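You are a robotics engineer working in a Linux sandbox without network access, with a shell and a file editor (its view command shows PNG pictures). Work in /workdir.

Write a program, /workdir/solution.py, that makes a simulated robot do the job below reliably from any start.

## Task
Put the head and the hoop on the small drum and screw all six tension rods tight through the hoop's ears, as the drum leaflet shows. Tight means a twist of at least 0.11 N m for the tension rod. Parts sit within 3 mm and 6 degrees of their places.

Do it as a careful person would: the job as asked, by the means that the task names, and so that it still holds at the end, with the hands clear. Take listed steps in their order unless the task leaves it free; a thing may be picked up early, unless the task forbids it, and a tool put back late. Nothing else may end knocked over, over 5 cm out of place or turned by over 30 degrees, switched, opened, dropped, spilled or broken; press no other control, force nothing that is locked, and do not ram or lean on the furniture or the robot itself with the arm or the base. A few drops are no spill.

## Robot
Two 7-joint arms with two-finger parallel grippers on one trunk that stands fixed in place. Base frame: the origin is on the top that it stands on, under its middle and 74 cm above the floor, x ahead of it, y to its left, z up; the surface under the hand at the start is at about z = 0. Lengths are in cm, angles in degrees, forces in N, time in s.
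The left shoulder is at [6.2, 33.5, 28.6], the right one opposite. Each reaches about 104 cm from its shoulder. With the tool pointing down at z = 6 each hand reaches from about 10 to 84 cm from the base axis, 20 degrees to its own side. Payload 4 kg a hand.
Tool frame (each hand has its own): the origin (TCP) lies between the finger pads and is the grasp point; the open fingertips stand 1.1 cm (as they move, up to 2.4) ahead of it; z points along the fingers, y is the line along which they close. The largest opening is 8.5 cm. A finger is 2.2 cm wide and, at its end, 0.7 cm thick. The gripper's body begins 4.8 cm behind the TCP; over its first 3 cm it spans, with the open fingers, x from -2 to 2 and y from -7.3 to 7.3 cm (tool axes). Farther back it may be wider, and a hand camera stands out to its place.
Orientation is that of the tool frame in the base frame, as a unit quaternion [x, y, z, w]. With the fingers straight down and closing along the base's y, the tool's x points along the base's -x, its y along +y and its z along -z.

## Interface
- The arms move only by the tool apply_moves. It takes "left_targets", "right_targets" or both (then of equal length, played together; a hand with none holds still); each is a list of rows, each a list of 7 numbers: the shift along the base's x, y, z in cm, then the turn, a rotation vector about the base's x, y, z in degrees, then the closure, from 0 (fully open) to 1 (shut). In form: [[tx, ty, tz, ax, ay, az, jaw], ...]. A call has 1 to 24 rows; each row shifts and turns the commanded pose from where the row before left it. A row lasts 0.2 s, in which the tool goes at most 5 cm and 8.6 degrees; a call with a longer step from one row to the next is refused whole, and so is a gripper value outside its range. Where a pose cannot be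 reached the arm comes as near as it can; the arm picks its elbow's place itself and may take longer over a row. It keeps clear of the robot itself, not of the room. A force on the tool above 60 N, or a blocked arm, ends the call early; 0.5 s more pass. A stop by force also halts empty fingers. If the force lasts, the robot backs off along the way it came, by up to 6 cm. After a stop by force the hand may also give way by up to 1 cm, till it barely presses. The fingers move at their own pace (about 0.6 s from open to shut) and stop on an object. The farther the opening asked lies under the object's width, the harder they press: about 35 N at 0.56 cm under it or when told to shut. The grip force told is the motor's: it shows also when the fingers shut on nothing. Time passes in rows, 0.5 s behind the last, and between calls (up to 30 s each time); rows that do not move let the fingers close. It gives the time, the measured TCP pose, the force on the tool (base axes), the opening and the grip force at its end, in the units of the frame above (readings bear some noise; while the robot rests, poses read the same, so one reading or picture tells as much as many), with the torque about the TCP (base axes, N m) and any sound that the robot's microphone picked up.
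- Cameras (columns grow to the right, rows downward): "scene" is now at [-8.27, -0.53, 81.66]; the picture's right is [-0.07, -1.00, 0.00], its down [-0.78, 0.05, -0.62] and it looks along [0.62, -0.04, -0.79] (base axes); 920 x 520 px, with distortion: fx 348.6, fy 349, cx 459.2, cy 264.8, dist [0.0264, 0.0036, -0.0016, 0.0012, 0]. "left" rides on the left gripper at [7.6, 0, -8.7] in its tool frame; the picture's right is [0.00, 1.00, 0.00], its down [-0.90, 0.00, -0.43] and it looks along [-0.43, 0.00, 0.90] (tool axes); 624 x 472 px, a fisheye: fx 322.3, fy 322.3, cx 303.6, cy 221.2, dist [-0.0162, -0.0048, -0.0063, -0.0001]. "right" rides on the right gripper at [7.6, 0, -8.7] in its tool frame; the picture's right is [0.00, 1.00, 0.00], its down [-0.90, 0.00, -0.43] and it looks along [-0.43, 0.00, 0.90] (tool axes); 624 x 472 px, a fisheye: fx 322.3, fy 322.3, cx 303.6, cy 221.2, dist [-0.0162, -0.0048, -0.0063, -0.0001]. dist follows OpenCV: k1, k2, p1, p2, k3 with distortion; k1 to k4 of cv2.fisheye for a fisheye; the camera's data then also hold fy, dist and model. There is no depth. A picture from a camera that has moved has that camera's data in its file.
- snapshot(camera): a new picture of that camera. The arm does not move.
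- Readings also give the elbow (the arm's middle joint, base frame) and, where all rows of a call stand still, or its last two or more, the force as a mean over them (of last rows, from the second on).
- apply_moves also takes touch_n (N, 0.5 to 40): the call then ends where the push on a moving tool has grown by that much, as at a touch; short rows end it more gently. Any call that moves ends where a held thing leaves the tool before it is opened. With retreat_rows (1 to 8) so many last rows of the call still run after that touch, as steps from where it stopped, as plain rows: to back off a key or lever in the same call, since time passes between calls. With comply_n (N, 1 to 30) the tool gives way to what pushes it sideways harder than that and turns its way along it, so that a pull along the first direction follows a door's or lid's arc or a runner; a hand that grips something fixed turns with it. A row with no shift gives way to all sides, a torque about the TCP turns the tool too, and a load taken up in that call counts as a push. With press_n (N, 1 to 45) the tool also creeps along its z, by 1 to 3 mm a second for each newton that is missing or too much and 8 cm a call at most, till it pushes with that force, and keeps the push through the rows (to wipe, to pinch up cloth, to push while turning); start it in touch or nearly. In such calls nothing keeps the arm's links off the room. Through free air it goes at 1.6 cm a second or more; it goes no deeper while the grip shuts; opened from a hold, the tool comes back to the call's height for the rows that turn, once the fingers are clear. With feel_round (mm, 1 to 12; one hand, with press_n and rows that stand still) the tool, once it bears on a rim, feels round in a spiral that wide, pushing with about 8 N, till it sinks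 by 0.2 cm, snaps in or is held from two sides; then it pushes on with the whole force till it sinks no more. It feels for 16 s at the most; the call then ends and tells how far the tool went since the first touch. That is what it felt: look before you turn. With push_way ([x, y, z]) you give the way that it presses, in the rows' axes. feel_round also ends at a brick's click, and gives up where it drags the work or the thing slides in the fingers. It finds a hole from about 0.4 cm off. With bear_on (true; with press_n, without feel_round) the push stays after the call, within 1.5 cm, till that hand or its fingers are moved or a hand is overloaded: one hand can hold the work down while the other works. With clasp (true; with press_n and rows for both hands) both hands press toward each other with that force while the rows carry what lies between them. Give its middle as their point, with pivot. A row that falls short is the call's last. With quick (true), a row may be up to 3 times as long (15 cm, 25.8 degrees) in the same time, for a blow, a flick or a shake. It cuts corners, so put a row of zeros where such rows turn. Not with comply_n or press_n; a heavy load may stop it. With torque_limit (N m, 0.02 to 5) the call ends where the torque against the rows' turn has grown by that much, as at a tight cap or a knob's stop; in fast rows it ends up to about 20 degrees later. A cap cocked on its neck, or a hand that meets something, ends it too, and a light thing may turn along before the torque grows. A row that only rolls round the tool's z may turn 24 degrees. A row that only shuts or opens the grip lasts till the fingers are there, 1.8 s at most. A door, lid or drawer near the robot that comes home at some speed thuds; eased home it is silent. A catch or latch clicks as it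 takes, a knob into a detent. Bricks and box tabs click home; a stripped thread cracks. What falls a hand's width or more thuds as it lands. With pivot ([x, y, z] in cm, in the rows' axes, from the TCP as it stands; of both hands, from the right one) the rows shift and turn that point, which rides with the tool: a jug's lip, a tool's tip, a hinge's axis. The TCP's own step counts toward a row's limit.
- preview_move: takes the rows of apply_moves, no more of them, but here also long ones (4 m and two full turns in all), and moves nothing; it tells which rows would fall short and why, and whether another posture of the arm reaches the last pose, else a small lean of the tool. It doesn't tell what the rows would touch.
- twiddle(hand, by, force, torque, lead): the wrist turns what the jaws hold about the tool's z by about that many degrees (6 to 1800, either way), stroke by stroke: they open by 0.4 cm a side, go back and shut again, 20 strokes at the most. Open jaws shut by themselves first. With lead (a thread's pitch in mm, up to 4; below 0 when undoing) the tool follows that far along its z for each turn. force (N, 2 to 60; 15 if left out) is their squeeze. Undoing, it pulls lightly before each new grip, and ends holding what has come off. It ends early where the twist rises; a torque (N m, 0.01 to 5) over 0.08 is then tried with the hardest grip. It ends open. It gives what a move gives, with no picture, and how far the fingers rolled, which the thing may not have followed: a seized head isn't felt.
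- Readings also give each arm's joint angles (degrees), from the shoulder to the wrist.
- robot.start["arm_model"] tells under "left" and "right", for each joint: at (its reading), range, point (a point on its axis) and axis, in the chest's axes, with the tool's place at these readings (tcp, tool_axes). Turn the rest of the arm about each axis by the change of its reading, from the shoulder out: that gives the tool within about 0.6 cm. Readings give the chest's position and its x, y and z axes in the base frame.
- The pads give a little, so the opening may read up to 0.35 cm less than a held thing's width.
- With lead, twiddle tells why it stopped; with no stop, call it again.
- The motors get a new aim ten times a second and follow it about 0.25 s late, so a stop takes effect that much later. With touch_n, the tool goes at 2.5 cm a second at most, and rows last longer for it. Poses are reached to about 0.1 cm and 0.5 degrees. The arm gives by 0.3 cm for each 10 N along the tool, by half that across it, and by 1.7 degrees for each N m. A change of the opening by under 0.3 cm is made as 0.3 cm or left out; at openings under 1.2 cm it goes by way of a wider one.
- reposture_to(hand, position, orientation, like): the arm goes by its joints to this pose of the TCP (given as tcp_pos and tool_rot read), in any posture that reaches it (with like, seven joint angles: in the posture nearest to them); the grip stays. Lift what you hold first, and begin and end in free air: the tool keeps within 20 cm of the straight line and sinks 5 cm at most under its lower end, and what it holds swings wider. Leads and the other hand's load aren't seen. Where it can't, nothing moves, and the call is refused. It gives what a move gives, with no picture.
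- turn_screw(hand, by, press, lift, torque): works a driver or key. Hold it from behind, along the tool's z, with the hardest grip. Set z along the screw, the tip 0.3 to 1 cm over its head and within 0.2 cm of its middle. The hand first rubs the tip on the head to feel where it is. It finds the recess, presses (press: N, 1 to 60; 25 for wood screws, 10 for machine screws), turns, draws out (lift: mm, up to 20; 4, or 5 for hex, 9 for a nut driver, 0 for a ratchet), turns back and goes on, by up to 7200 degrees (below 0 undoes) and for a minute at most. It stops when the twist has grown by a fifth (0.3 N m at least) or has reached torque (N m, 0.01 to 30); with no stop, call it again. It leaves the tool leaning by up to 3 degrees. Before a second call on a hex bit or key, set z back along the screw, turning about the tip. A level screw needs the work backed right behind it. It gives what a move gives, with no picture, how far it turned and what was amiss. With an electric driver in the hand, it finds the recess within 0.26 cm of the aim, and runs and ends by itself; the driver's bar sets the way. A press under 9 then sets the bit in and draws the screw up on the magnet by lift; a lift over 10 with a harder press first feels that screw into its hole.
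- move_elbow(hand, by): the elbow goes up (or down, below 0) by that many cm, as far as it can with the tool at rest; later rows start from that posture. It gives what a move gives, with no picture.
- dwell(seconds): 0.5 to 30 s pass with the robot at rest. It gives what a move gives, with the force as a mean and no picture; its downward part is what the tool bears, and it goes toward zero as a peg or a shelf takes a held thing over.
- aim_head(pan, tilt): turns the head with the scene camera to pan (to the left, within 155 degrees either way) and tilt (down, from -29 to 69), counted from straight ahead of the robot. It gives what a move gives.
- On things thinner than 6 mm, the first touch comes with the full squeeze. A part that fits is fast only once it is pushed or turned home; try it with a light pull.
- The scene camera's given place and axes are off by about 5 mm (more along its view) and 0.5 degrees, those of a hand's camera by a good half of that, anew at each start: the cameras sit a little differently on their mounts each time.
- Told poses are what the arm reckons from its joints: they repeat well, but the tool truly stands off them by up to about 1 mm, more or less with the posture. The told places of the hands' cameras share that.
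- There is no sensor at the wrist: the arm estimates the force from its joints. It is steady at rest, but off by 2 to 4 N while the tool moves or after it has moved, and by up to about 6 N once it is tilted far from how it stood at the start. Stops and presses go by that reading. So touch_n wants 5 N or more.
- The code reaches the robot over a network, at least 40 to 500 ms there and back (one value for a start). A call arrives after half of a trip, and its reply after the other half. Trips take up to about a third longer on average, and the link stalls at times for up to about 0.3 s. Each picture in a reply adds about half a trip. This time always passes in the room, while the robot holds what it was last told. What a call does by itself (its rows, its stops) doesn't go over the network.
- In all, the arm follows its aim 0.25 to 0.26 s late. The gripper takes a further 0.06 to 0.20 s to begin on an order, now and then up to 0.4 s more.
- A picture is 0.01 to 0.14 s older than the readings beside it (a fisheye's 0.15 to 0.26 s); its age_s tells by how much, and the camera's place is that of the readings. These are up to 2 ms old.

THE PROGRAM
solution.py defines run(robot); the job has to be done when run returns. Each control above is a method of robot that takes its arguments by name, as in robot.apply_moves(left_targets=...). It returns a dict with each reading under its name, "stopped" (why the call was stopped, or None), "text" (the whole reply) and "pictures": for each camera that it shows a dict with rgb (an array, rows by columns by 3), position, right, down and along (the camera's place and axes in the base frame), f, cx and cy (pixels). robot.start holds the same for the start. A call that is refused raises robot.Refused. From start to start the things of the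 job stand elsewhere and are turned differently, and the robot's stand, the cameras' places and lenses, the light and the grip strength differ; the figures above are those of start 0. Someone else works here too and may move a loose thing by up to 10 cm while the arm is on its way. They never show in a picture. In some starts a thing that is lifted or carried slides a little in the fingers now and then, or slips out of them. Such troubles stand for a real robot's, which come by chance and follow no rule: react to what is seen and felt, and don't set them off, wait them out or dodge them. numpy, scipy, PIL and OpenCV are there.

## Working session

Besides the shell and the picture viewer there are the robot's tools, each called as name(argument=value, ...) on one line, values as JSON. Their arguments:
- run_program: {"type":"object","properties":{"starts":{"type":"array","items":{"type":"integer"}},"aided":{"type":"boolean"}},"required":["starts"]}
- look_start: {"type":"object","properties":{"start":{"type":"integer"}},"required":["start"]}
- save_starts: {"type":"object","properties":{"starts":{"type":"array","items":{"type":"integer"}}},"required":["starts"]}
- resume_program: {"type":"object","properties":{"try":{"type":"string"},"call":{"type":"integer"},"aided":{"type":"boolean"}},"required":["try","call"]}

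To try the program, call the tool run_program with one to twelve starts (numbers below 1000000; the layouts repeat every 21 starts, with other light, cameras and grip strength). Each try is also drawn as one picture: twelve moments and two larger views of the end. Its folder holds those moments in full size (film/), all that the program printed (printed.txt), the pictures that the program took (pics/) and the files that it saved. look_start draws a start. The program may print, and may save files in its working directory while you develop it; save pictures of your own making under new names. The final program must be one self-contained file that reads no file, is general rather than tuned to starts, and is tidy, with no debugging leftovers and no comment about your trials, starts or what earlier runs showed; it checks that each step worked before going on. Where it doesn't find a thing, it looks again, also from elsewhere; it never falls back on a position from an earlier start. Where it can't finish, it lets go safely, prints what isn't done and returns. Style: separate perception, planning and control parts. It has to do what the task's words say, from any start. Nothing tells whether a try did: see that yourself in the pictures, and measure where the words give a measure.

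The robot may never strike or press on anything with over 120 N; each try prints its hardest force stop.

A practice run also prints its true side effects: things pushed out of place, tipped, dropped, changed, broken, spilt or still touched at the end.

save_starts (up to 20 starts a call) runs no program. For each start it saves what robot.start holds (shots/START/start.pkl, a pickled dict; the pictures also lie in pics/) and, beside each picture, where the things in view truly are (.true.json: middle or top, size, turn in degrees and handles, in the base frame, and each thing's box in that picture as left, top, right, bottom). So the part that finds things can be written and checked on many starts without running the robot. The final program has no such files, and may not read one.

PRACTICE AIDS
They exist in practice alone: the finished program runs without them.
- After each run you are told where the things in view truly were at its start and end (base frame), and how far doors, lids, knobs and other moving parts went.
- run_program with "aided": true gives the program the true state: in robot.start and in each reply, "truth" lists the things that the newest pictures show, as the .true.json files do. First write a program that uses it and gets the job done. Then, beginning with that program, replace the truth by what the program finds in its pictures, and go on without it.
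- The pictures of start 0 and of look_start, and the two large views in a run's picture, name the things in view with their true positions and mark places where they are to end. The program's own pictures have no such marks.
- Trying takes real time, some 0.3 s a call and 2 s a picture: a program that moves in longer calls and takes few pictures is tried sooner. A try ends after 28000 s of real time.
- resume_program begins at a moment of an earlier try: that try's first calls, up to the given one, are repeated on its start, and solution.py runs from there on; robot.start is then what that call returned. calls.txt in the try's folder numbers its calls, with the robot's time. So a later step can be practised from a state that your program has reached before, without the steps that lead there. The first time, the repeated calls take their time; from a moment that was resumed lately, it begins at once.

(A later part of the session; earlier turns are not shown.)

View /workdir/dev/sc0.png

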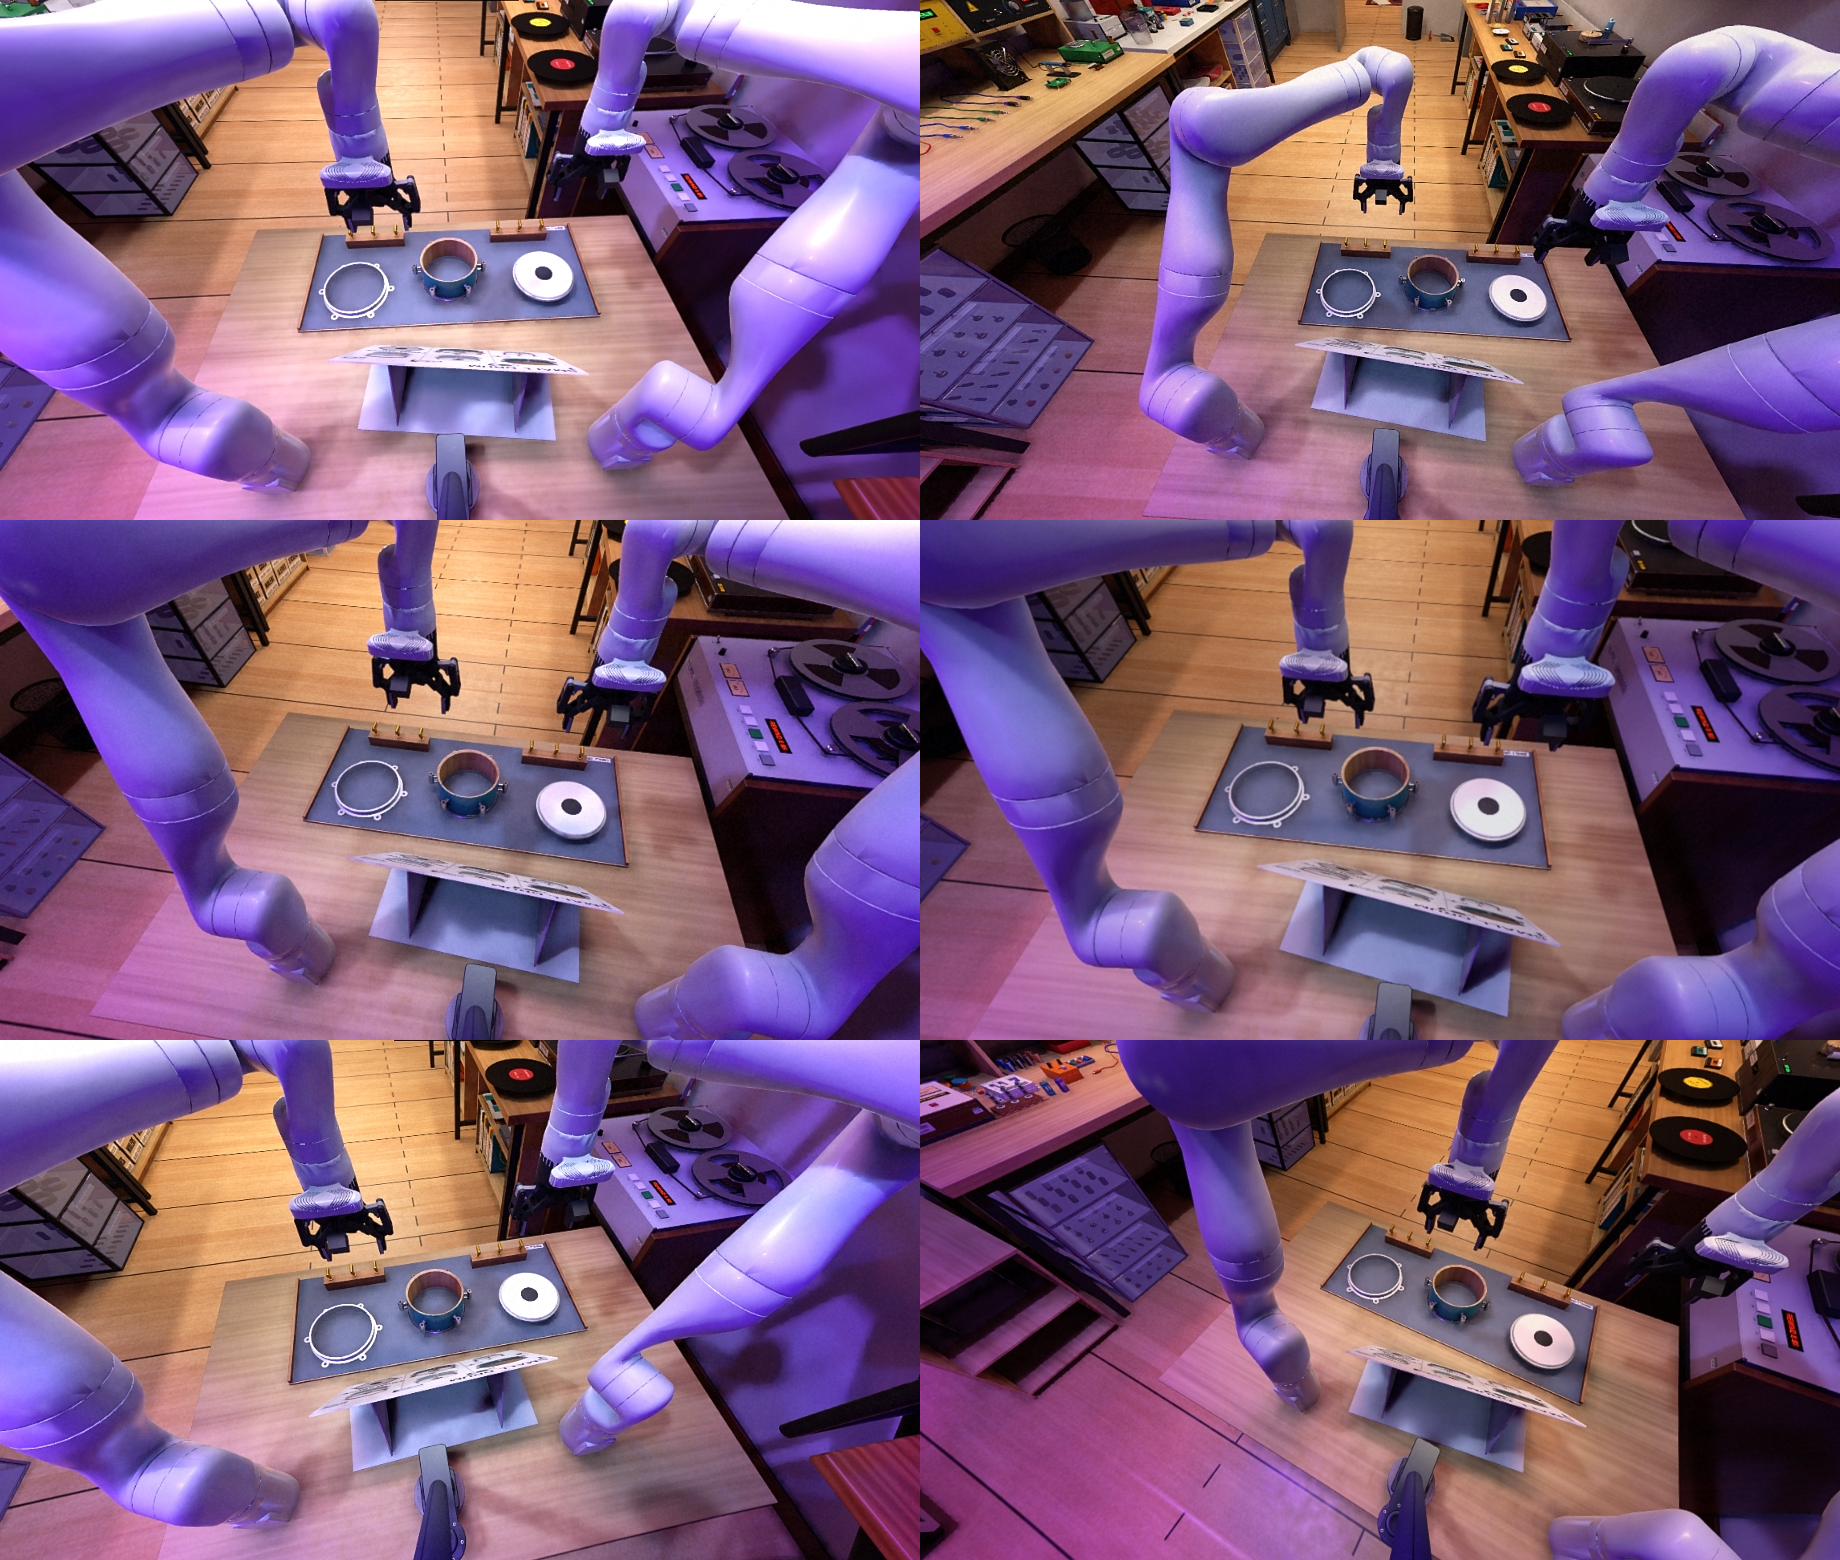

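```bash
cd /workdir; cat > dev/base.py <<'EOF'
import numpy as np, pickle, cv2
from scipy.spatial.transform import Rotation as R
DOWN = R.from_quat([0,1,0,0])
def ori(yaw=0,pitch=0,roll=0):
    return R.from_euler('z',yaw,degrees=True)*R.from_euler('y',pitch,degrees=True)*R.from_euler('x',roll,degrees=True)*DOWN
class Bot:
    def __init__(s,robot):
        s.r=robot; s.last=robot.start; s.n=0
        s.p={h:np.array(robot.start[h+'_tcp_pos'],float) for h in('left','right')}
        s.q={h:R.from_quat(robot.start[h+'_tool_rot']) for h in('left','right')}
        s.j={h:float(np.clip(1-robot.start[h+'_gripper_width']/8.5,0,1)) for h in('left','right')}
    def rows(s,h,p=None,q=None,j=None,step=4.0,ang=8.0,n=None):
        p=s.p[h] if p is None else np.array(p,float); q=s.q[h] if q is None else q; j=s.j[h] if j is None else j
        d=p-s.p[h]; rv=(q*s.q[h].inv()).as_rotvec(degrees=True)
        n=n or max(1,int(np.ceil(max(np.linalg.norm(d)/step,np.linalg.norm(rv)/ang))))
        s.p[h]=p; s.q[h]=q; s.j[h]=j
        return [[*map(float,d/n),*map(float,rv/n),float(j)] for _ in range(n)]
    def go(s,h,p=None,q=None,j=None,step=4.0,ang=8.0,n=None,**kw):
        rows=s.rows(h,p,q,j,step,ang,n)
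        for i in range(0,len(rows),24):
            s.last=s.r.apply_moves(**{h+'_targets':rows[i:i+24]},**kw)
            if s.last['stopped']: break
        s.show(h); return s.last
    def show(s,h):
        l=s.last
        print(h,'t',l['time_s'],'cmd',np.round(s.p[h],2),'pos',l[h+'_tcp_pos'],'roterr',np.round((R.from_quat(l[h+'_tool_rot'])*s.q[h].inv()).as_rotvec(degrees=True),1),'F',l[h+'_force'],'T',l[h+'_ft_torque'],'w',l[h+'_gripper_width'],l[h+'_gripper_force'],'J',l[h+'_joint angles'],'stop',l['stopped'],list(l.get('pictures',{})))
    def sync(s,h):
        s.p[h]=np.array(s.last[h+'_tcp_pos'],float); s.q[h]=R.from_quat(s.last[h+'_tool_rot'])
    def snap(s,c,name):
        r=s.r.snapshot(camera=c)
        d=dict(r['pictures'][c]); d['truth']=r.get('truth'); d['reply']={k:v for k,v in r.items() if k!='pictures'}
        pickle.dump(d,open(name+'.pkl','wb'))
        return d
EOF
cat dev/base.py > solution.py; cat >> solution.py <<'EOF'
def run(robot):
    b=Bot(robot)
    print([k for k in dir(robot) if not k.startswith('_')])
    b.go('right',[50,-35,36])
    print(b.last['text'])
    b.go('left',[48,6,38])
    b.go('left',[48,2,38],ori(90))
    b.go('left',[42,-2,30],ori(178,-25))
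    b.snap('left','leaf0')
    b.go('left',[38,-2,22],ori(178,-35))
    b.snap('left','leaf1')
    b.go('left',[36,-12,24],ori(178,-35))
    b.snap('left','leaf2')
    b.go('left',[36,8,24],ori(178,-35))
    b.snap('left','leaf3')
    b.go('left',[36,8,15],ori(178,-35))
    b.snap('left','leaf4')
    b.go('left',[36,-12,15],ori(178,-35))
    b.snap('left','leaf5')
    b.go('left',[36,-12,25],ori(178,-35))
    b.go('left',[48,2,30],ori(90))
    b.go('left',[50,-1.5,18],ori(0))
    b.snap('left','shell0')
    b.go('left',[47,24,18],ori(0))
    b.go('left',[47,24,10],ori(0))
    b.snap('left','hoop0')
    b.go('left',[62,20,12],ori(0))
    b.snap('left','rods0')
    b.go('right',[47,-27,12],ori(0))
    b.snap('right','head0')
    b.go('right',[47,-27,25],ori(0))
    b.go('left',[50,24,25],ori(0))
    b.snap('scene','scene0')
EOF
```

```text
(no output)
```

run_program(starts=[0], aided=true)

```text
start 0: the program ran to its end; ended at 34 s after 29 calls; force stops 0; side effects: none; picture: runs/002_start0/film.png
truly, at the start (base frame, cm): drum head middle [47.0, -27.0, 4.5], turned 90.0 degrees; drum hoop middle [47.0, 24.0, 2.1], turned 90.0 degrees; tension rod middle [63.8, -16.5, 4.7], turned -180.0 degrees; tension rod middle [63.8, -23.0, 4.7], turned -180.0 degrees; tension rod middle [63.8, -29.5, 4.7], turned -180.0 degrees; tension rod middle [63.8, 13.5, 4.7], turned -180.0 degrees; tension rod middle [63.8, 20.0, 4.7], turned -180.0 degrees; tension rod middle [63.8, 26.5, 4.7], turned -180.0 degrees; drum leaflet middle [19.0, -2.2, 13.3], turned 84.0 degrees; small drum shell middle [50.0, -1.5, 5.3], turned 90.0 degrees; small drum tray middle [52.0, -1.5, 2.5], turned 90.0 degrees; reel deck zero button middle [59.2, -67.5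, 15.4], slid to -0.0 (shut 0.0, open 0.2)
truly, at the end (base frame, cm): drum head middle [47.0, -27.0, 4.5], turned 90.0 degrees; drum hoop middle [47.0, 24.0, 2.1], turned 90.0 degrees; tension rod middle [63.8, -16.5, 4.7], turned -180.0 degrees; tension rod middle [63.8, -23.0, 4.7], turned -180.0 degrees; tension rod middle [63.8, -29.5, 4.7], turned -180.0 degrees; tension rod middle [63.8, 13.5, 4.7], turned -180.0 degrees; tension rod middle [63.8, 20.0, 4.7], turned -180.0 degrees; tension rod middle [63.8, 26.5, 4.7], turned -180.0 degrees; small drum shell middle [50.0, -1.5, 5.3], turned 90.0 degrees; small drum tray middle [52.0, -1.5, 2.5], turned 90.0 degrees; drum leaflet middle [19.0, -2.2, 13.3], turned 84.0 degrees; reel deck zero button middle [59.2, -67.5, 15.4], slid to -0.0 (shut 0.0, open 0.2); reel deck stop button middle [63.4, -67.5, 15.4], slid to -0.0 (shut 0.0, open 0.2)
truly, parts that move: reel deck zero button slides from 0 (shut) to 2 (open) mm: -0 at the start, -0 to -0 on the way, -0 at the end; reel deck stop button slides from 0 (shut) to 2 (open) mm: -0 at the start, -0 to -0 on the way, -0 at the end; reel deck play button slides from 0 (shut) to 2 (open) mm: -0 at the start, -0 to -0 on the way, -0 at the end; reel deck wind button slides from 0 (shut) to 2 (open) mm: -0 at the start, -0 to -0 on the way, -0 at the end
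[ 36. -12.  24.] pos [35.91, -11.86, 23.91] roterr [ 0.4 -0.1 -0.3] F [0.0, 1.3, -0.2] T [0.04, -0.1, -0.06] w 8.52 0.1 J [46.0, 55.5, 7.6, 40.3, -28.8, 111.6, -42.2] stop None []
left t 13.3 cmd [36.  8. 24.] pos [35.91, 8.1, 23.94] roterr [-0.  0. -0.] F [-1.0, -1.8, 0.2] T [0.12, -0.16, -0.44] w 8.52 0.0 J [34.5, 37.1, 11.5, 77.4, -19.2, 99.4, -18.7] stop None []
left t 14.7 cmd [36.  8. 15.] pos [35.99, 8.04, 14.98] roterr [ 0.   0.2 -0.2] F [-2.1, 0.5, 1.0] T [-0.14, -0.35, -0.26] w 8.52 0.0 J [34.8, 43.8, 11.8, 83.4, -20.4, 87.8, -14.7] stop None []
left t 16.6 cmd [ 36. -12.  15.] pos [35.94, -11.92, 14.91] roterr [ 0.1 -0.1  0. ] F [-0.5, -0.9, 0.3] T [0.17, -0.01, -0.15] w 8.52 0.1 J [46.3, 59.0, 7.5, 49.5, -27.9, 99.9, -36.7] stop None []
left t 18.0 cmd [ 36. -12.  25.] pos [35.97, -11.88, 25.0] roterr [-0.1 -0.3  0.1] F [-0.2, -0.7, 1.1] T [0.18, -0.32, -0.39] w 8.52 0.0 J [45.6, 54.8, 6.6, 39.6, -28.5, 112.2, -43.2] stop None []
left t 21.0 cmd [48.  2. 30.] pos [47.92, 2.14, 29.95] roterr [-0.1  0.1 -0.1] F [-0.2, -1.2, -1.1] T [0.0, -0.13, -0.15] w 8.52 0.1 J [34.6, 29.9, -2.7, 67.8, 1.2, 82.3, 53.1] stop None []
left t 24.0 cmd [50.  -1.5 18. ] pos [50.07, -1.39, 18.0] roterr [0.2 0.1 0. ] F [-0.5, 0.9, 1.3] T [-0.18, -0.15, 0.06] w 8.52 0.1 J [26.4, 41.9, -22.0, 72.0, 15.6, 69.2, 131.1] stop None []
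left t 26.2 cmd [47. 24. 18.] pos [46.98, 24.21, 17.97] roterr [0.  0.1 0.2] F [-0.3, -2.1, -0.7] T [0.23, -0.1, -0.04] w 8.52 0.0 J [-5.1, 25.2, -23.7, 102.2, 11.9, 55.2, 156.3] stop None []
left t 27.2 cmd [47. 24. 10.] pos [47.01, 24.13, 9.99] roterr [0.2 0.2 0.1] F [-0.2, -0.2, -0.2] T [0.02, -0.01, -0.11] w 8.52 0.1 J [-2.6, 32.8, -21.1, 107.8, 16.9, 42.6, 151.8] stop None []
left t 28.8 cmd [62. 20. 12.] pos [62.05, 20.13, 11.99] roterr [0.2 0.5 0.2] F [-2.1, 0.2, 0.1] T [-0.04, -0.29, -0.03] w 8.52 0.1 J [2.7, 47.6, -20.0, 72.3, 16.5, 63.3, 155.7] stop None []
right t 31.0 cmd [ 47. -27.  12.] pos [46.95, -27.06, 11.99] roterr [-0.1  0.1  0. ] F [1.7, -1.7, -0.2] T [0.14, 0.21, -0.21] w 8.52 0.1 J [-32.3, 47.5, -66.8, 107.0, 50.4, 61.8, 124.9] stop None []
right t 32.6 cmd [ 47. -27.  25.] pos [46.91, -27.09, 25.03] roterr [ 0.  -0.2  0. ] F [0.9, -0.9, -1.9] T [0.05, 0.35, -0.13] w 8.52 0.0 J [-37.9, 38.5, -78.0, 95.1, 38.6, 78.3, 134.2] stop None []
left t 34.2 cmd [50. 24. 25.] pos [49.91, 24.08, 25.0] roterr [0.1 0.  0.2] F [0.9, 0.2, -1.2] T [-0.04, 0.02, -0.18] w 8.52 0.0 J [-4.9, 23.8, -23.8, 89.4, 10.2, 68.9, 159.1] stop None []
```

```bash
cd /workdir; ls -R runs | head -80; head -c 3000 runs/002_start0/printed.txt; cat runs/002_start0/calls.txt | cut -c1-200
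```

```text
runs:
002_start0

runs/002_start0:
calls.txt
film
film.png
head0.pkl
hoop0.pkl
leaf0.pkl
leaf1.pkl
leaf2.pkl
leaf3.pkl
leaf4.pkl
leaf5.pkl
pics
printed.txt
rods0.pkl
scene0.pkl
shell0.pkl
solution.py

runs/002_start0/film:
00_0s.png
01_6s.png
02_6s.png
03_11s.png
04_17s.png
05_17s.png
06_24s.png
07_24s.png
08_31s.png
09_34s.png
10_34s.png
11_34s.png

runs/002_start0/pics:
000_left.json
000_left.png
000_right.json
000_right.png
000_scene.json
000_scene.png
006_left.json
006_left.png
008_left.json
008_left.png
011_left.json
011_left.png
013_left.json
013_left.png
015_left.json
015_left.png
018_left.json
018_left.png
023_left.json
023_left.png
026_left.json
026_left.png
028_left.json
028_left.png
031_right.json
031_right.png
034_scene.json
034_scene.png
['Refused', 'start']
right t 1.2 cmd [ 50. -35.  36.] pos [49.97, -35.06, 36.01] roterr [0.1 0.1 0. ] F [0.9, 0.0, -1.5] T [-0.1, 0.26, -0.07] w 8.52 0.0 J [-43.8, 36.7, -80.5, 74.2, 36.3, 97.0, 150.8] stop None []
time_s: 1.2
left_tcp_pos: [36.1, 10.69, 36.89]
left_tool_rot: [0.0, 1.0, 0.0, 0.0]
left_force: [0.0, 0.0, -0.1]
left_ft_torque: [0.0, 0.0, 0.0]
left_gripper_width: 8.52
left_gripper_force: 0.1
left_joint angles: [18.5, 9.5, -21.7, 85.4, 3.6, 85.8, 139.8]
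left_elbow: [12.59, 31.41, 70.1]
right_tcp_pos: [49.97, -35.06, 36.01]
right_tool_rot: [0.0, 1.0, 0.001, 0.0]
right_force: [0.9, 0.0, -1.5]
right_ft_torque: [-0.1, 0.26, -0.07]
right_gripper_width: 8.52
right_gripper_force: 0.0
right_joint angles: [-43.8, 36.7, -80.5, 74.2, 36.3, 97.0, 150.8]
right_elbow: [23.0, -50.8, 62.68]
right joints allow a turn about the tool's z of: [360.0, -40.0]
chest position: [-0.03, -0.01, 28.59]
chest axes: [[1.0, 0.0, 0.0], [0.0, 1.0, 0.0], [0.0, 0.0, 1.0]]
head pan, tilt: [-3.9, 51.9]
left t 2.6 cmd [48.  6. 38.] pos [47.95, 5.94, 37.97] roterr [0.1 0.1 0. ] F [-0.6, 0.7, 0.1] T [-0.3, -0.2, -0.04] w 8.52 0.1 J [22.0, 27.8, -20.4, 58.3, 9.4, 95.5, 140.7] stop None []
left t 5.6 cmd [48.  2. 38.] pos [47.98, 2.01, 37.94] roterr [0.  0.2 0.2] F [0.4, 0.3, -0.2] T [-0.01, 0.1, -0.12] w 8.52 0.1 J [34.7, 30.1, -3.2, 52.8, 1.5, 97.3, 52.7] stop None []
left t 8.6 cmd [42. -2. 30.] pos [42.01, -1.92, 29.98] roterr [0.2 0.1 0.1] F [1.0, 0.8, 0.7] T [-0.12, 0.16, -0.27] w 8.52 0.1 J [40.5, 43.9, 12.4, 48.1, -21.3, 110.5, -31.6] stop None []
left t 10.0 cmd [38. -2. 22.] pos [38.0, -1.93, 21.93] roterr [ 0.   0.2 -0.2] F [0.9, 0.0, 1.4] T [-0.1, 0.08, -0.09] w 8.52 0.0 J [39.8, 48.0, 9.6, 59.9, -24.0, 103.8, -28.4] stop None []
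left t 11.4 cmd [ 36. -12.  24.] pos [35.91, -11.86, 23.91] roterr [ 0.4 -0.1 -0.3] F [0.0, 1.3, -0.2] T [0.04, -0.1, -0.06] w 8.52 0.1 J [46.0, 55.5, 7.6, 40.3, -28.8, 111.6, -42.2] stop None []
left t 13.3 cmd [36.  8. 24.] pos [35.91, 8.1, 23.94] roterr [-0.  0. -0.] F [-1.0, -1.8, 0.2] T [0.12, -0.16, -0.44] w 8.52 0.0 J [34.5, 37.1, 11.5, 77.4, -19.2, 99.4, -18.7] stop None []
left t 14.7 cmd [36.  8. 15.] pos [35.99, 8.04, 14.98] roterr [ 0.   0.2 -0.2] F [-2.1, 0.5, 1.0] T [-0.14, -0.35, -0.26] w 8.52 0.0 J [34.8, 43.8, 11.8, 83.4, -20.4, 87.8, -14.7] stop None []
left t 16.6 cmd [ 36. -12.  15.] pos [35.94, -11.92, 14.91] roterr [ 0.1 -0.1  0. ] F [-0.5, -0.9, 0.3] T [0.17, -0.01, -0.15] w 8.52 0.1 J [46.3, 59.0, 7.5, 49.5, -27.9, 99.9, -36.7] stop None []
left t 18.0 cmd [ 36. -12.  25.] pos [35.97, -11.88, 25.0] roterr [-0.1 -0.3  0.1] F [-0.2, -0.7, 1.1] T [0.18, -0.32, -0.39] w 8.52 0.0 J [45.6, 54.8, 6.6, 39.6, -28.5, 112.2, -43.2] stop None []
left t 21.0 cmd [48.  2. 30.] pos [47.92, 2.14, 29.95] roterr [-0.1  0.1 -0.1] F [-0.2, -1.2, -1.1] T [0.0, -0.13, -0.15] w 8.52 0.1 J [34.6, 29.9, -2.7, 67.8, 1.2, 82.3, 53.1] stop None []
left t 24.0 cmd [50.  -1.5 18. ] pos [50.07, -1.39, 18.0] roterr [0.2 0.1 0. ] F [-0.5, 0.9, 1.31 1.2 s apply_moves
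2 2.6 s apply_moves
3 5.6 s apply_moves
4 8.6 s apply_moves
5 8.7 s snapshot
6 10.0 s apply_moves
7 10.1 s snapshot
8 11.4 s apply_moves
9 11.5 s snapshot
10 13.3 s apply_moves
11 13.4 s snapshot
12 14.7 s apply_moves
13 14.8 s snapshot
14 16.6 s apply_moves
15 16.7 s snapshot
16 18.0 s apply_moves
17 21.0 s apply_moves
18 24.0 s apply_moves
19 24.1 s snapshot
20 26.2 s apply_moves
21 27.2 s apply_moves
22 27.3 s snapshot
23 28.8 s apply_moves
24 28.9 s snapshot
25 31.0 s apply_moves
26 31.1 s snapshot
27 32.6 s apply_moves
28 34.2 s apply_moves
29 34.3 s snapshot
```

```bash
cd /workdir; python3 -c "
import cv2,pickle,numpy as np
ims=[pickle.load(open(f'runs/002_start0/leaf{i}.pkl','rb'))['rgb'][:,:,::-1] for i in range(6)]
ims=[cv2.rotate(i,cv2.ROTATE_180) for i in ims]
cv2.imwrite('dev/leaf.png',np.vstack([np.hstack(ims[:3]),np.hstack(ims[3:])]))
"
```

```text
(no output)
```

View /workdir/dev/leaf.png

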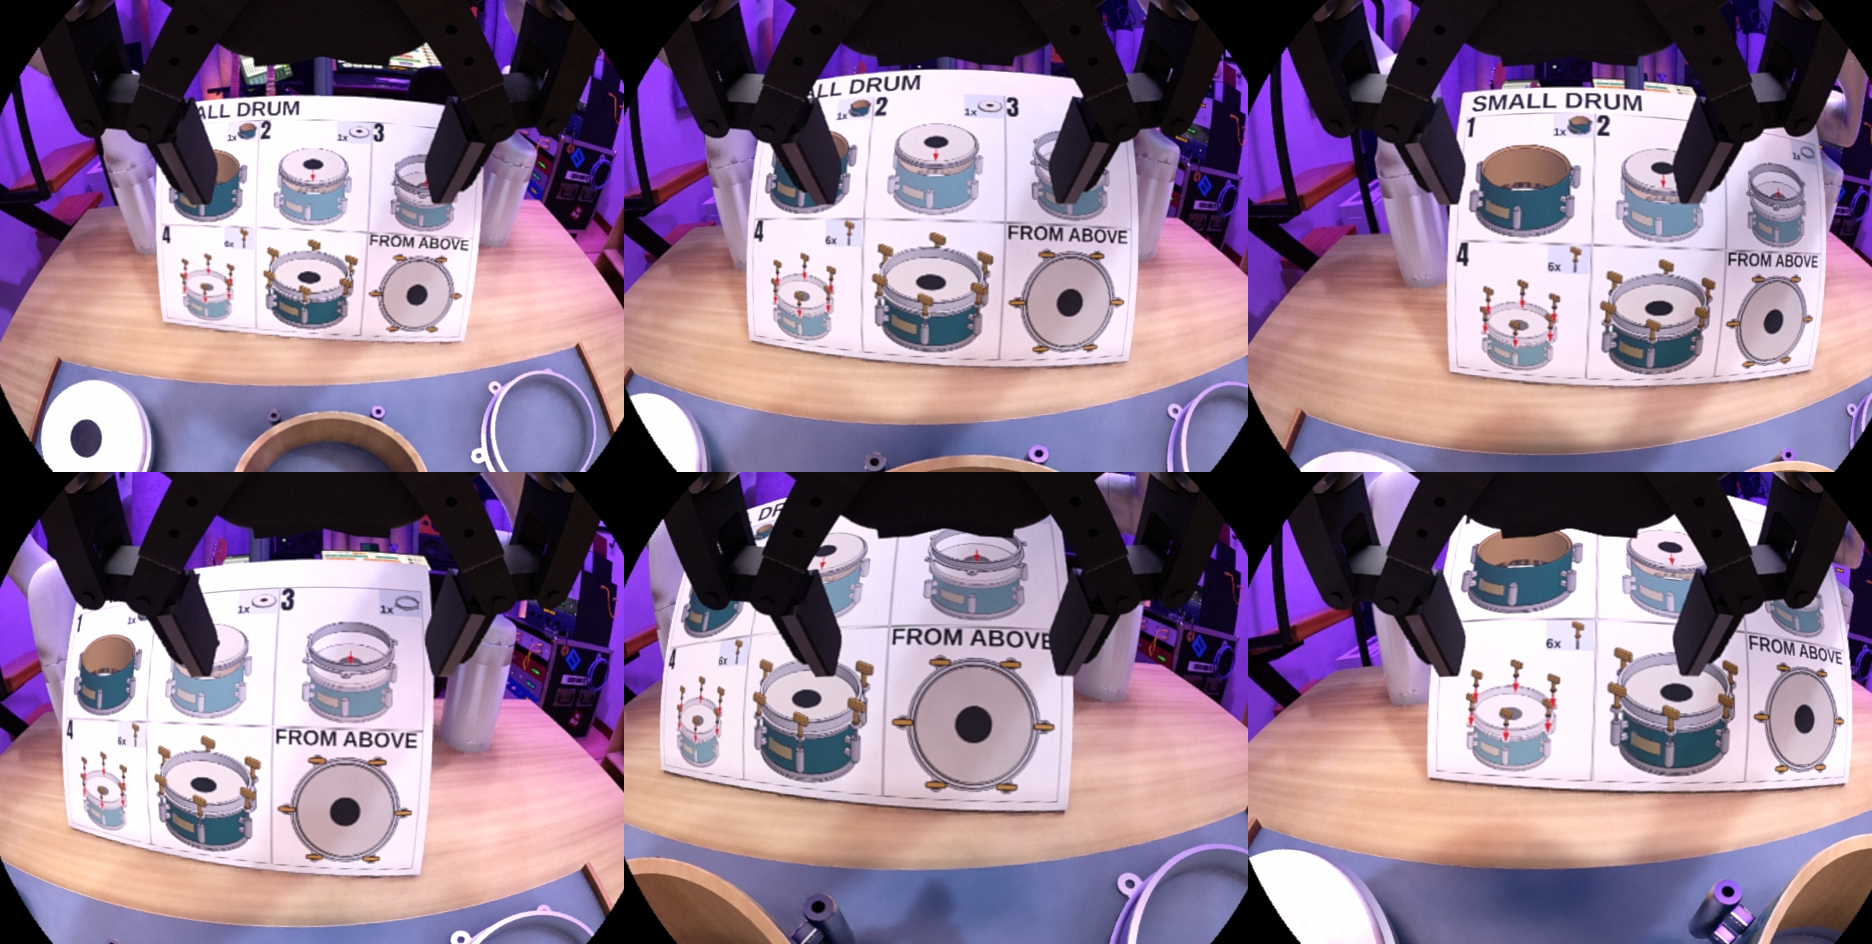

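```bash
cd /workdir; python3 -c "
import cv2,pickle,numpy as np
ims=[pickle.load(open(f'runs/002_start0/{i}.pkl','rb'))['rgb'][:,:,::-1] for i in ['shell0','hoop0','rods0','head0']]
ims=[cv2.resize(i,None,fx=1.5,fy=1.5,interpolation=cv2.INTER_CUBIC) for i in ims]
cv2.imwrite('dev/v.png',np.vstack([np.hstack(ims[:2]),np.hstack(ims[2:])]))
im=pickle.load(open(f'runs/002_start0/leaf4.pkl','rb'))['rgb'][:,:,::-1]
im=cv2.rotate(im,cv2.ROTATE_180)
cv2.imwrite('dev/v2.png',cv2.resize(im[0:360,20:480],None,fx=3,fy=3,interpolation=cv2.INTER_CUBIC))
print(pickle.load(open(f'runs/002_start0/hoop0.pkl','rb'))['truth'])
"
```

```text
[{'name': 'drum head', 'centre': [47.0, -27.0, 4.5], 'size': [16.5, 16.5, 1.4], 'yaw': 90.0, 'tilt': 0, 'foot_top_z': [3.8, 5.2]}, {'name': 'drum hoop', 'centre': [47.0, 24.0, 2.1], 'size': [20.4, 17.7, 2.1], 'yaw': 90.0, 'tilt': 0, 'foot_top_z': [1.0, 3.1]}, {'name': 'tension rod', 'centre': [63.8, -16.5, 4.7], 'size': [2.8, 1.2, 6.5], 'yaw': -180.0, 'tilt': 0, 'foot_top_z': [1.4, 7.9]}, {'name': 'tension rod', 'centre': [63.8, -23.0, 4.7], 'size': [2.8, 1.2, 6.5], 'yaw': -180.0, 'tilt': 0, 'foot_top_z': [1.4, 7.9]}, {'name': 'tension rod', 'centre': [63.8, -29.5, 4.7], 'size': [2.8, 1.2, 6.5], 'yaw': -180.0, 'tilt': 0, 'foot_top_z': [1.4, 7.9]}, {'name': 'tension rod', 'centre': [63.8, 13.5, 4.7], 'size': [2.8, 1.2, 6.5], 'yaw': -180.0, 'tilt': 0, 'foot_top_z': [1.4, 7.9]}, {'name': 'tension rod', 'centre': [63.8, 20.0, 4.7], 'size': [2.8, 1.2, 6.5], 'yaw': -180.0, 'tilt': 0, 'foot_top_z': [1.4, 7.9]}, {'name': 'tension rod', 'centre': [63.8, 26.5, 4.7], 'size': [2.8, 1.2, 6.5], 'yaw': -180.0, 'tilt': 0, 'foot_top_z': [1.4, 7.9]}, {'name': 'small drum shell', 'centre': [50.0, -1.5, 5.3], 'size': [20.1, 17.4, 8.5], 'yaw': 90.0, 'tilt': 0, 'foot_top_z':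 [1.0, 9.5]}, {'name': 'small drum tray', 'centre': [52.0, -1.5, 2.5], 'size': [78.0, 33.0, 5.0], 'yaw': 90.0, 'tilt': 0, 'foot_top_z': [0.0, 5.0]}, {'name': 'drum leaflet', 'centre': [19.0, -2.2, 13.3], 'size': [42.0, 19.3, 26.5], 'yaw': 84.0, 'tilt': 0, 'foot_top_z': [0.0, 26.5]}, {'name': 'reel deck zero button', 'centre': [59.2, -67.5, 15.4], 'handles': [[59.2, -67.5, 15.6]], 'moves': 'slides', 'axis': [0.0, 0.0, -1.0], 'now': -0.0, 'shut_open': [0.0, 0.2]}, {'name': 'reel deck stop button', 'centre': [63.4, -67.5, 15.4], 'handles': [[63.4, -67.5, 15.6]], 'moves': 'slides', 'axis': [0.0, 0.0, -1.0], 'now': -0.0, 'shut_open': [0.0, 0.2]}, {'name': 'reel deck play button', 'centre': [67.6, -67.5, 15.4], 'handles': [[67.6, -67.5, 15.6]], 'moves': 'slides', 'axis': [0.0, 0.0, -1.0], 'now': -0.0, 'shut_open': [0.0, 0.2]}, {'name': 'reel deck wind button', 'centre': [71.8, -67.5, 15.4], 'handles': [[71.8, -67.5, 15.6]], 'moves': 'slides', 'axis': [0.0, 0.0, -1.0], 'now': -0.0, 'shut_open': [0.0, 0.2]}]
```

View /workdir/dev/v.png

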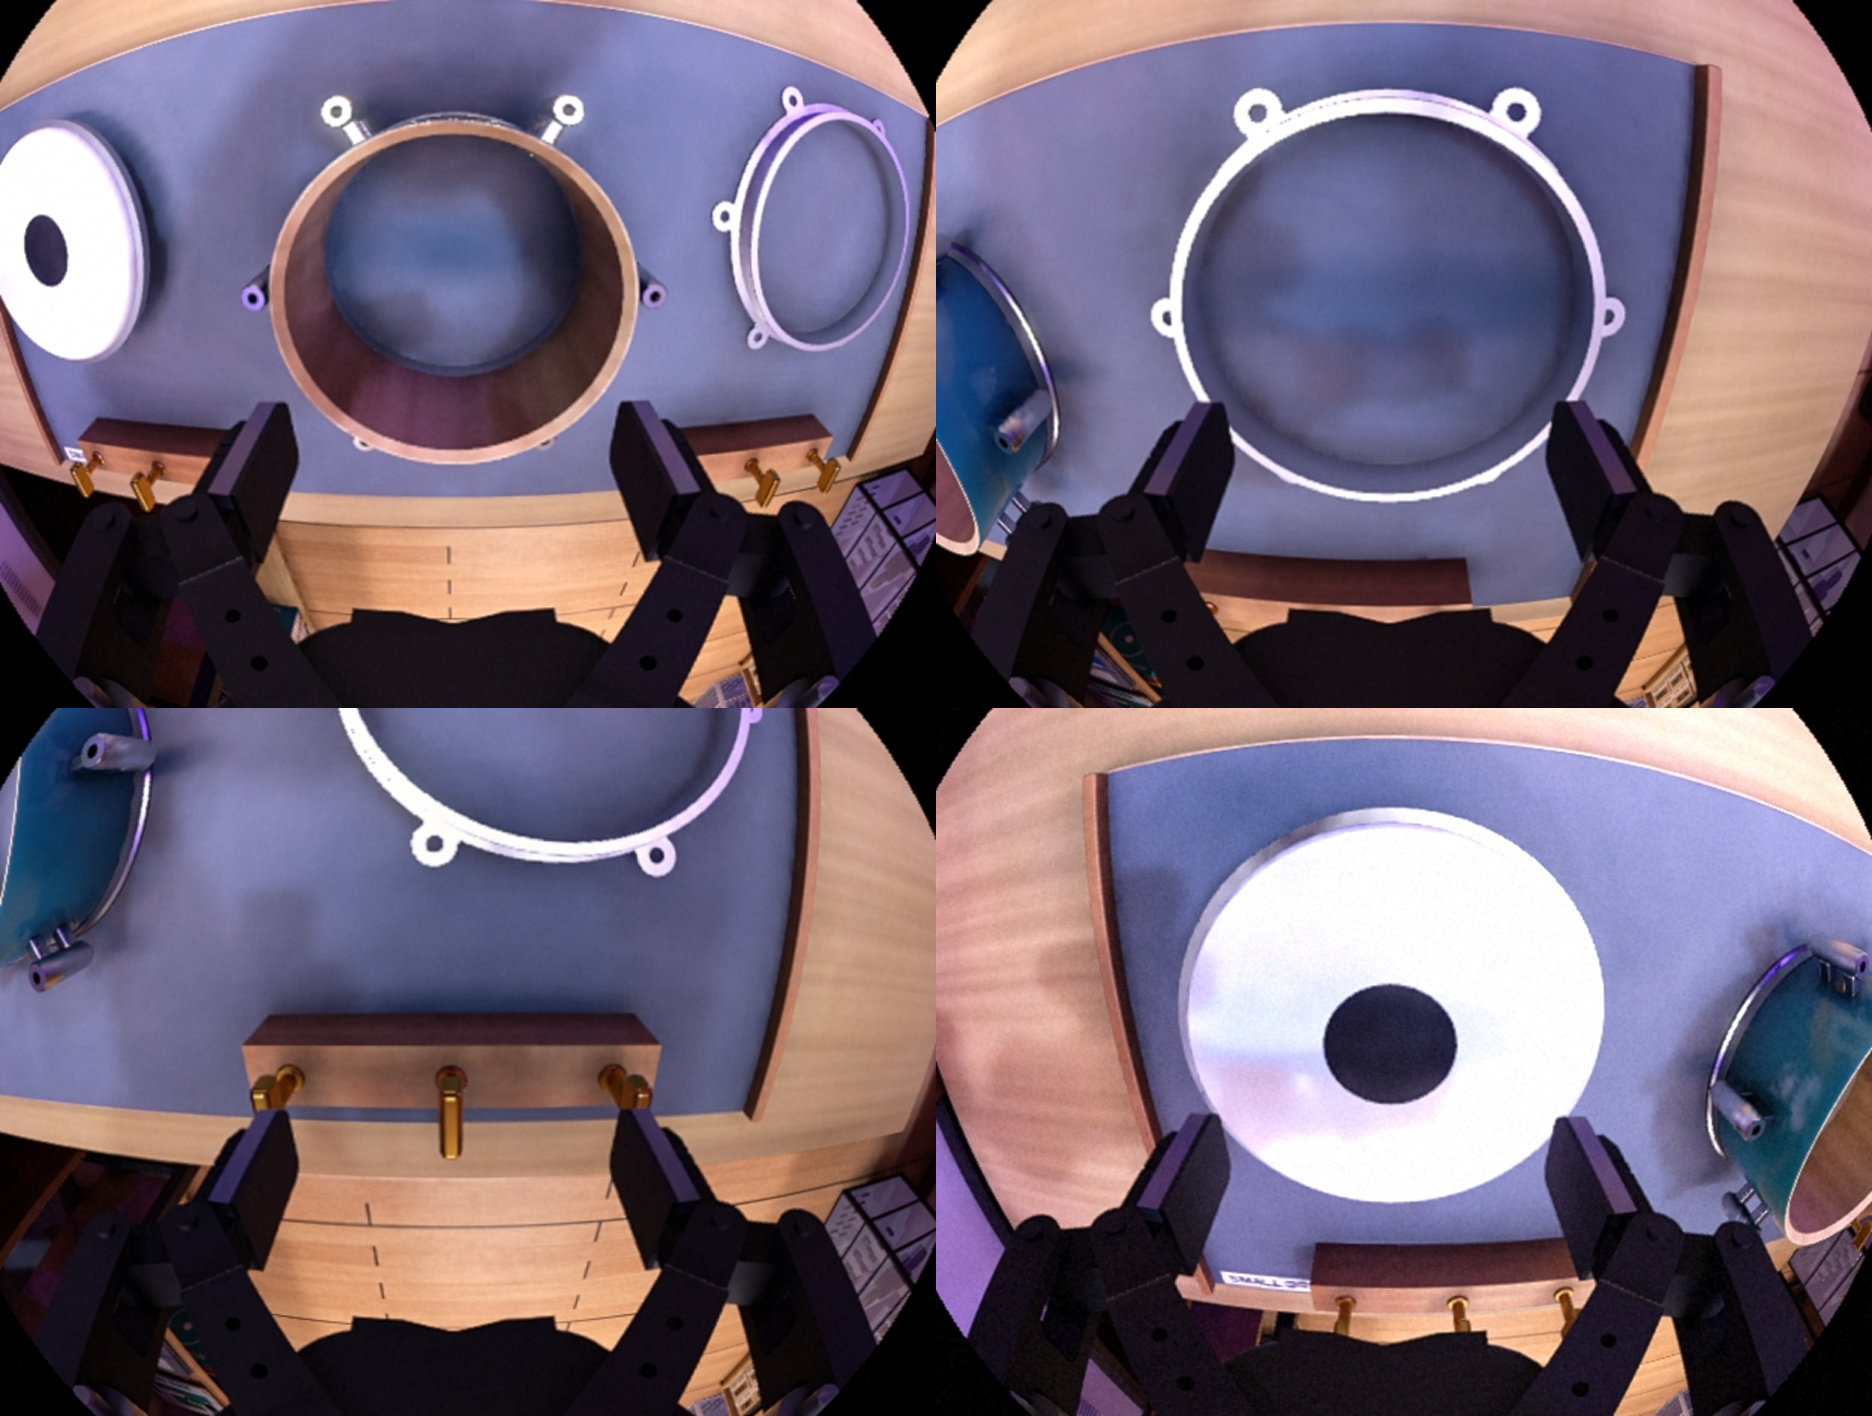

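View /workdir/dev/v2.png

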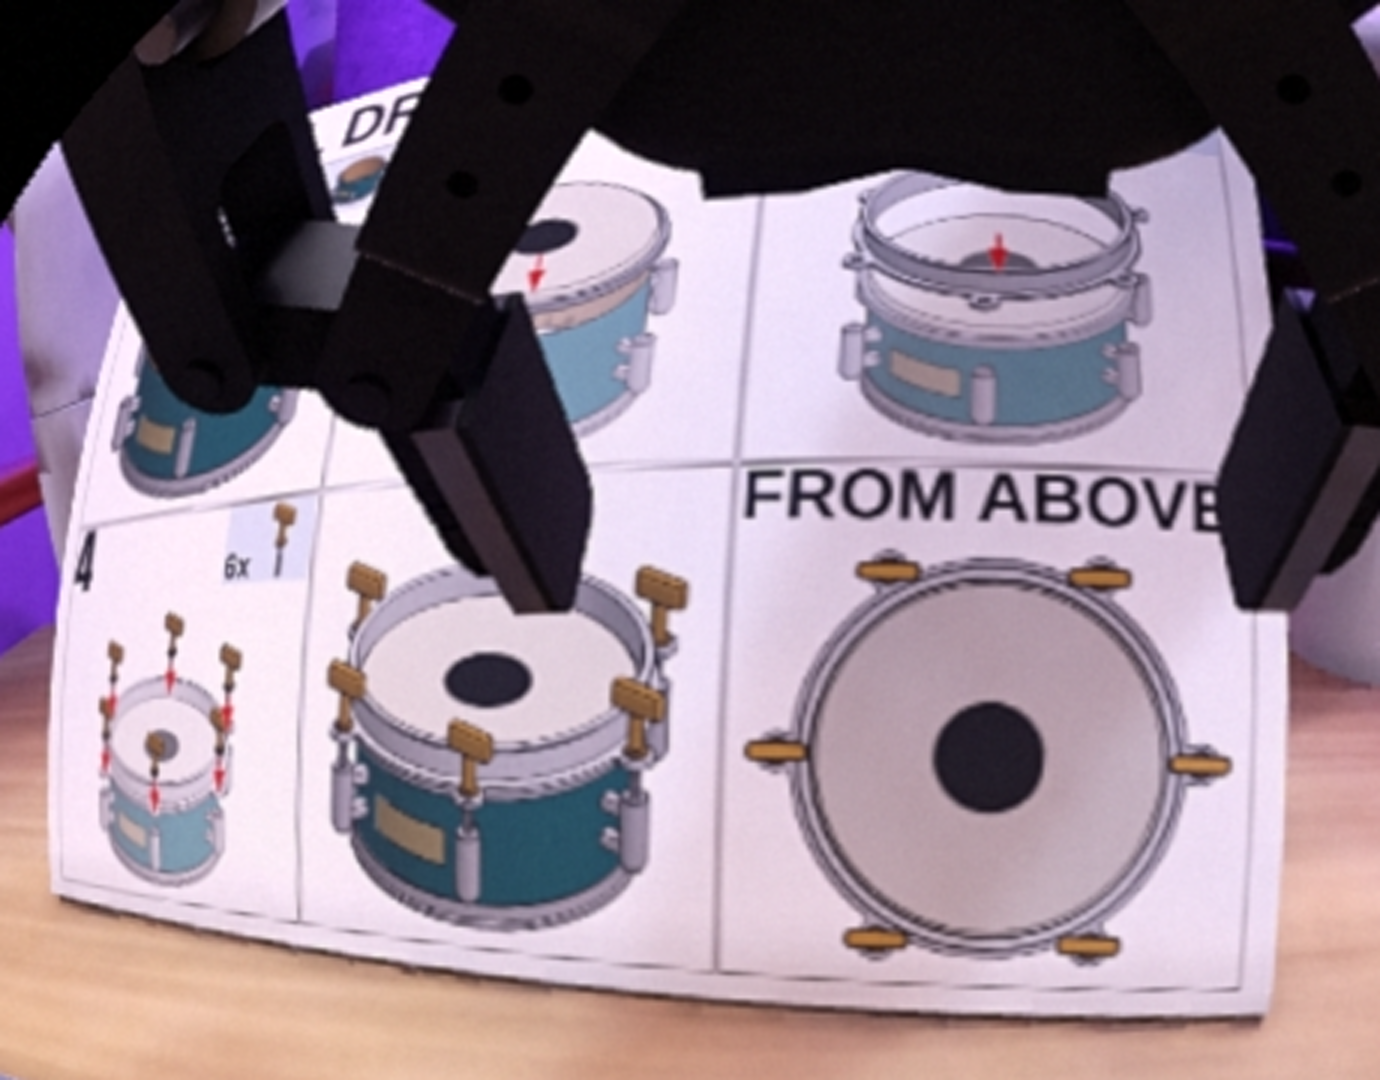

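View /workdir/runs/002_start0/film.png

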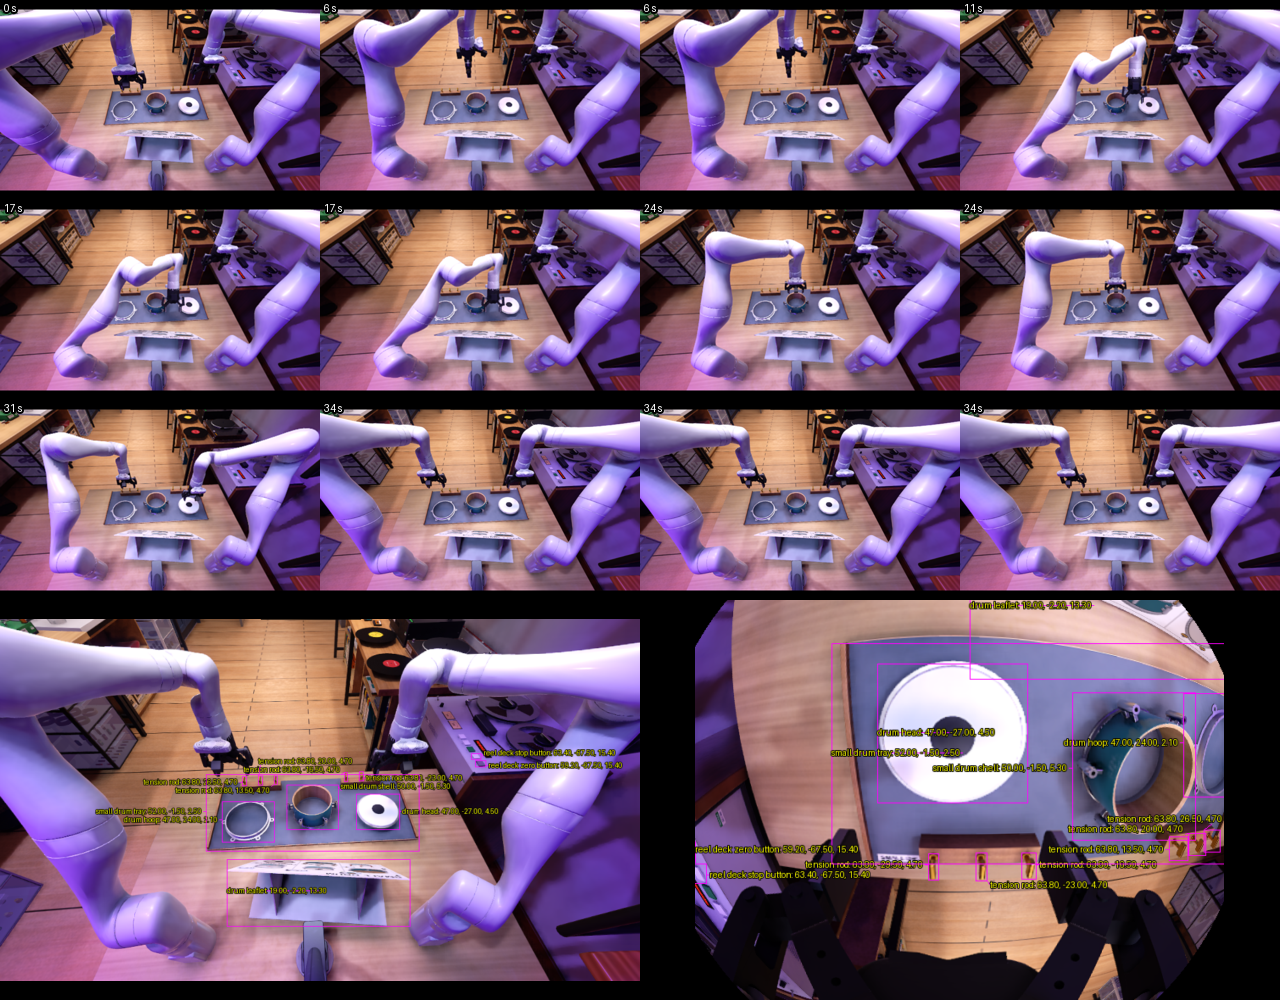

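```bash
cd /workdir; cat dev/base.py > solution.py; cat >> solution.py <<'EOF'
def run(robot):
    b=Bot(robot)
    b.go('right',[44,-36,30],ori(0))
    print(robot.preview_move(right_targets=[[0,0,0,0,0,20,0]]))
    b.go('right',[44,-36,30],ori(-100))
    b.go('right',[44,-36,30],ori(-200))
    b.go('right',[44,-36,30],ori(-300))
    b.go('right',[42,-36,20],ori(-300,-65))
    b.go('right',[42,-36,10],ori(-300,-65))
    b.snap('right','head1')
    b.go('right',[42,-36,8.5],ori(-300,-65),touch_n=8)
    b.snap('right','head2')
    b.go('right',[42,-36,25],ori(-300,-65))
    b.go('right',[42,-36,30],ori(-300,0))
    b.go('left',[48,20,30],ori(90))
    b.go('left',[48,20,30],ori(180))
    b.go('left',[48,20,30],ori(270))
    b.go('left',[48,20,20],ori(290,-60))
    b.go('left',[47,12,12],ori(290,-60))
    b.snap('left','shell1')
    b.go('left',[47,10,10.5],ori(290,-65),touch_n=8)
    b.snap('left','shell2')
    b.go('left',[44,32,12],ori(290,-60))
    b.go('left',[44,32,8.5],ori(290,-60),touch_n=8)
    b.snap('left','hoop1')
    b.go('left',[44,32,16],ori(290,-60))
    b.go('left',[62,31,16],ori(290,-60))
    b.go('left',[62,31,9],ori(290,-60),touch_n=8)
    b.snap('left','rods1')
    b.go('left',[62,31,20],ori(290,-60))
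    b.go('left',[62,20,20],ori(180,0))
    b.go('left',[62,20,20],ori(90,0))
    b.go('left',[63.8,20,12],ori(0,0),j=0.7)
    b.snap('left','rods2')
    b.go('left',[63.8,20,8.0],touch_n=8)
    b.snap('left','rods3')
    b.go('left',j=1)
    b.snap('left','rods4')
    b.go('left',[63.8,20,16],step=1.5)
    b.snap('left','rods5')
    b.go('left',[55,0,25])
    b.go('right',[55,-25,26],ori(-270,-60))
    b.go('right',[55,-7,26],ori(-270,-60))
    b.snap('right','rods6')
    b.go('left',[55,0,25],ori(90))
    b.snap('right','rods7')
    b.go('left',[63.8,20,16],ori(0))
    b.go('left',[63.8,20,8.0],touch_n=8)
    b.go('left',j=0.7)
    b.go('left',[63.8,20,16])
EOF
```

```text
(no output)
```

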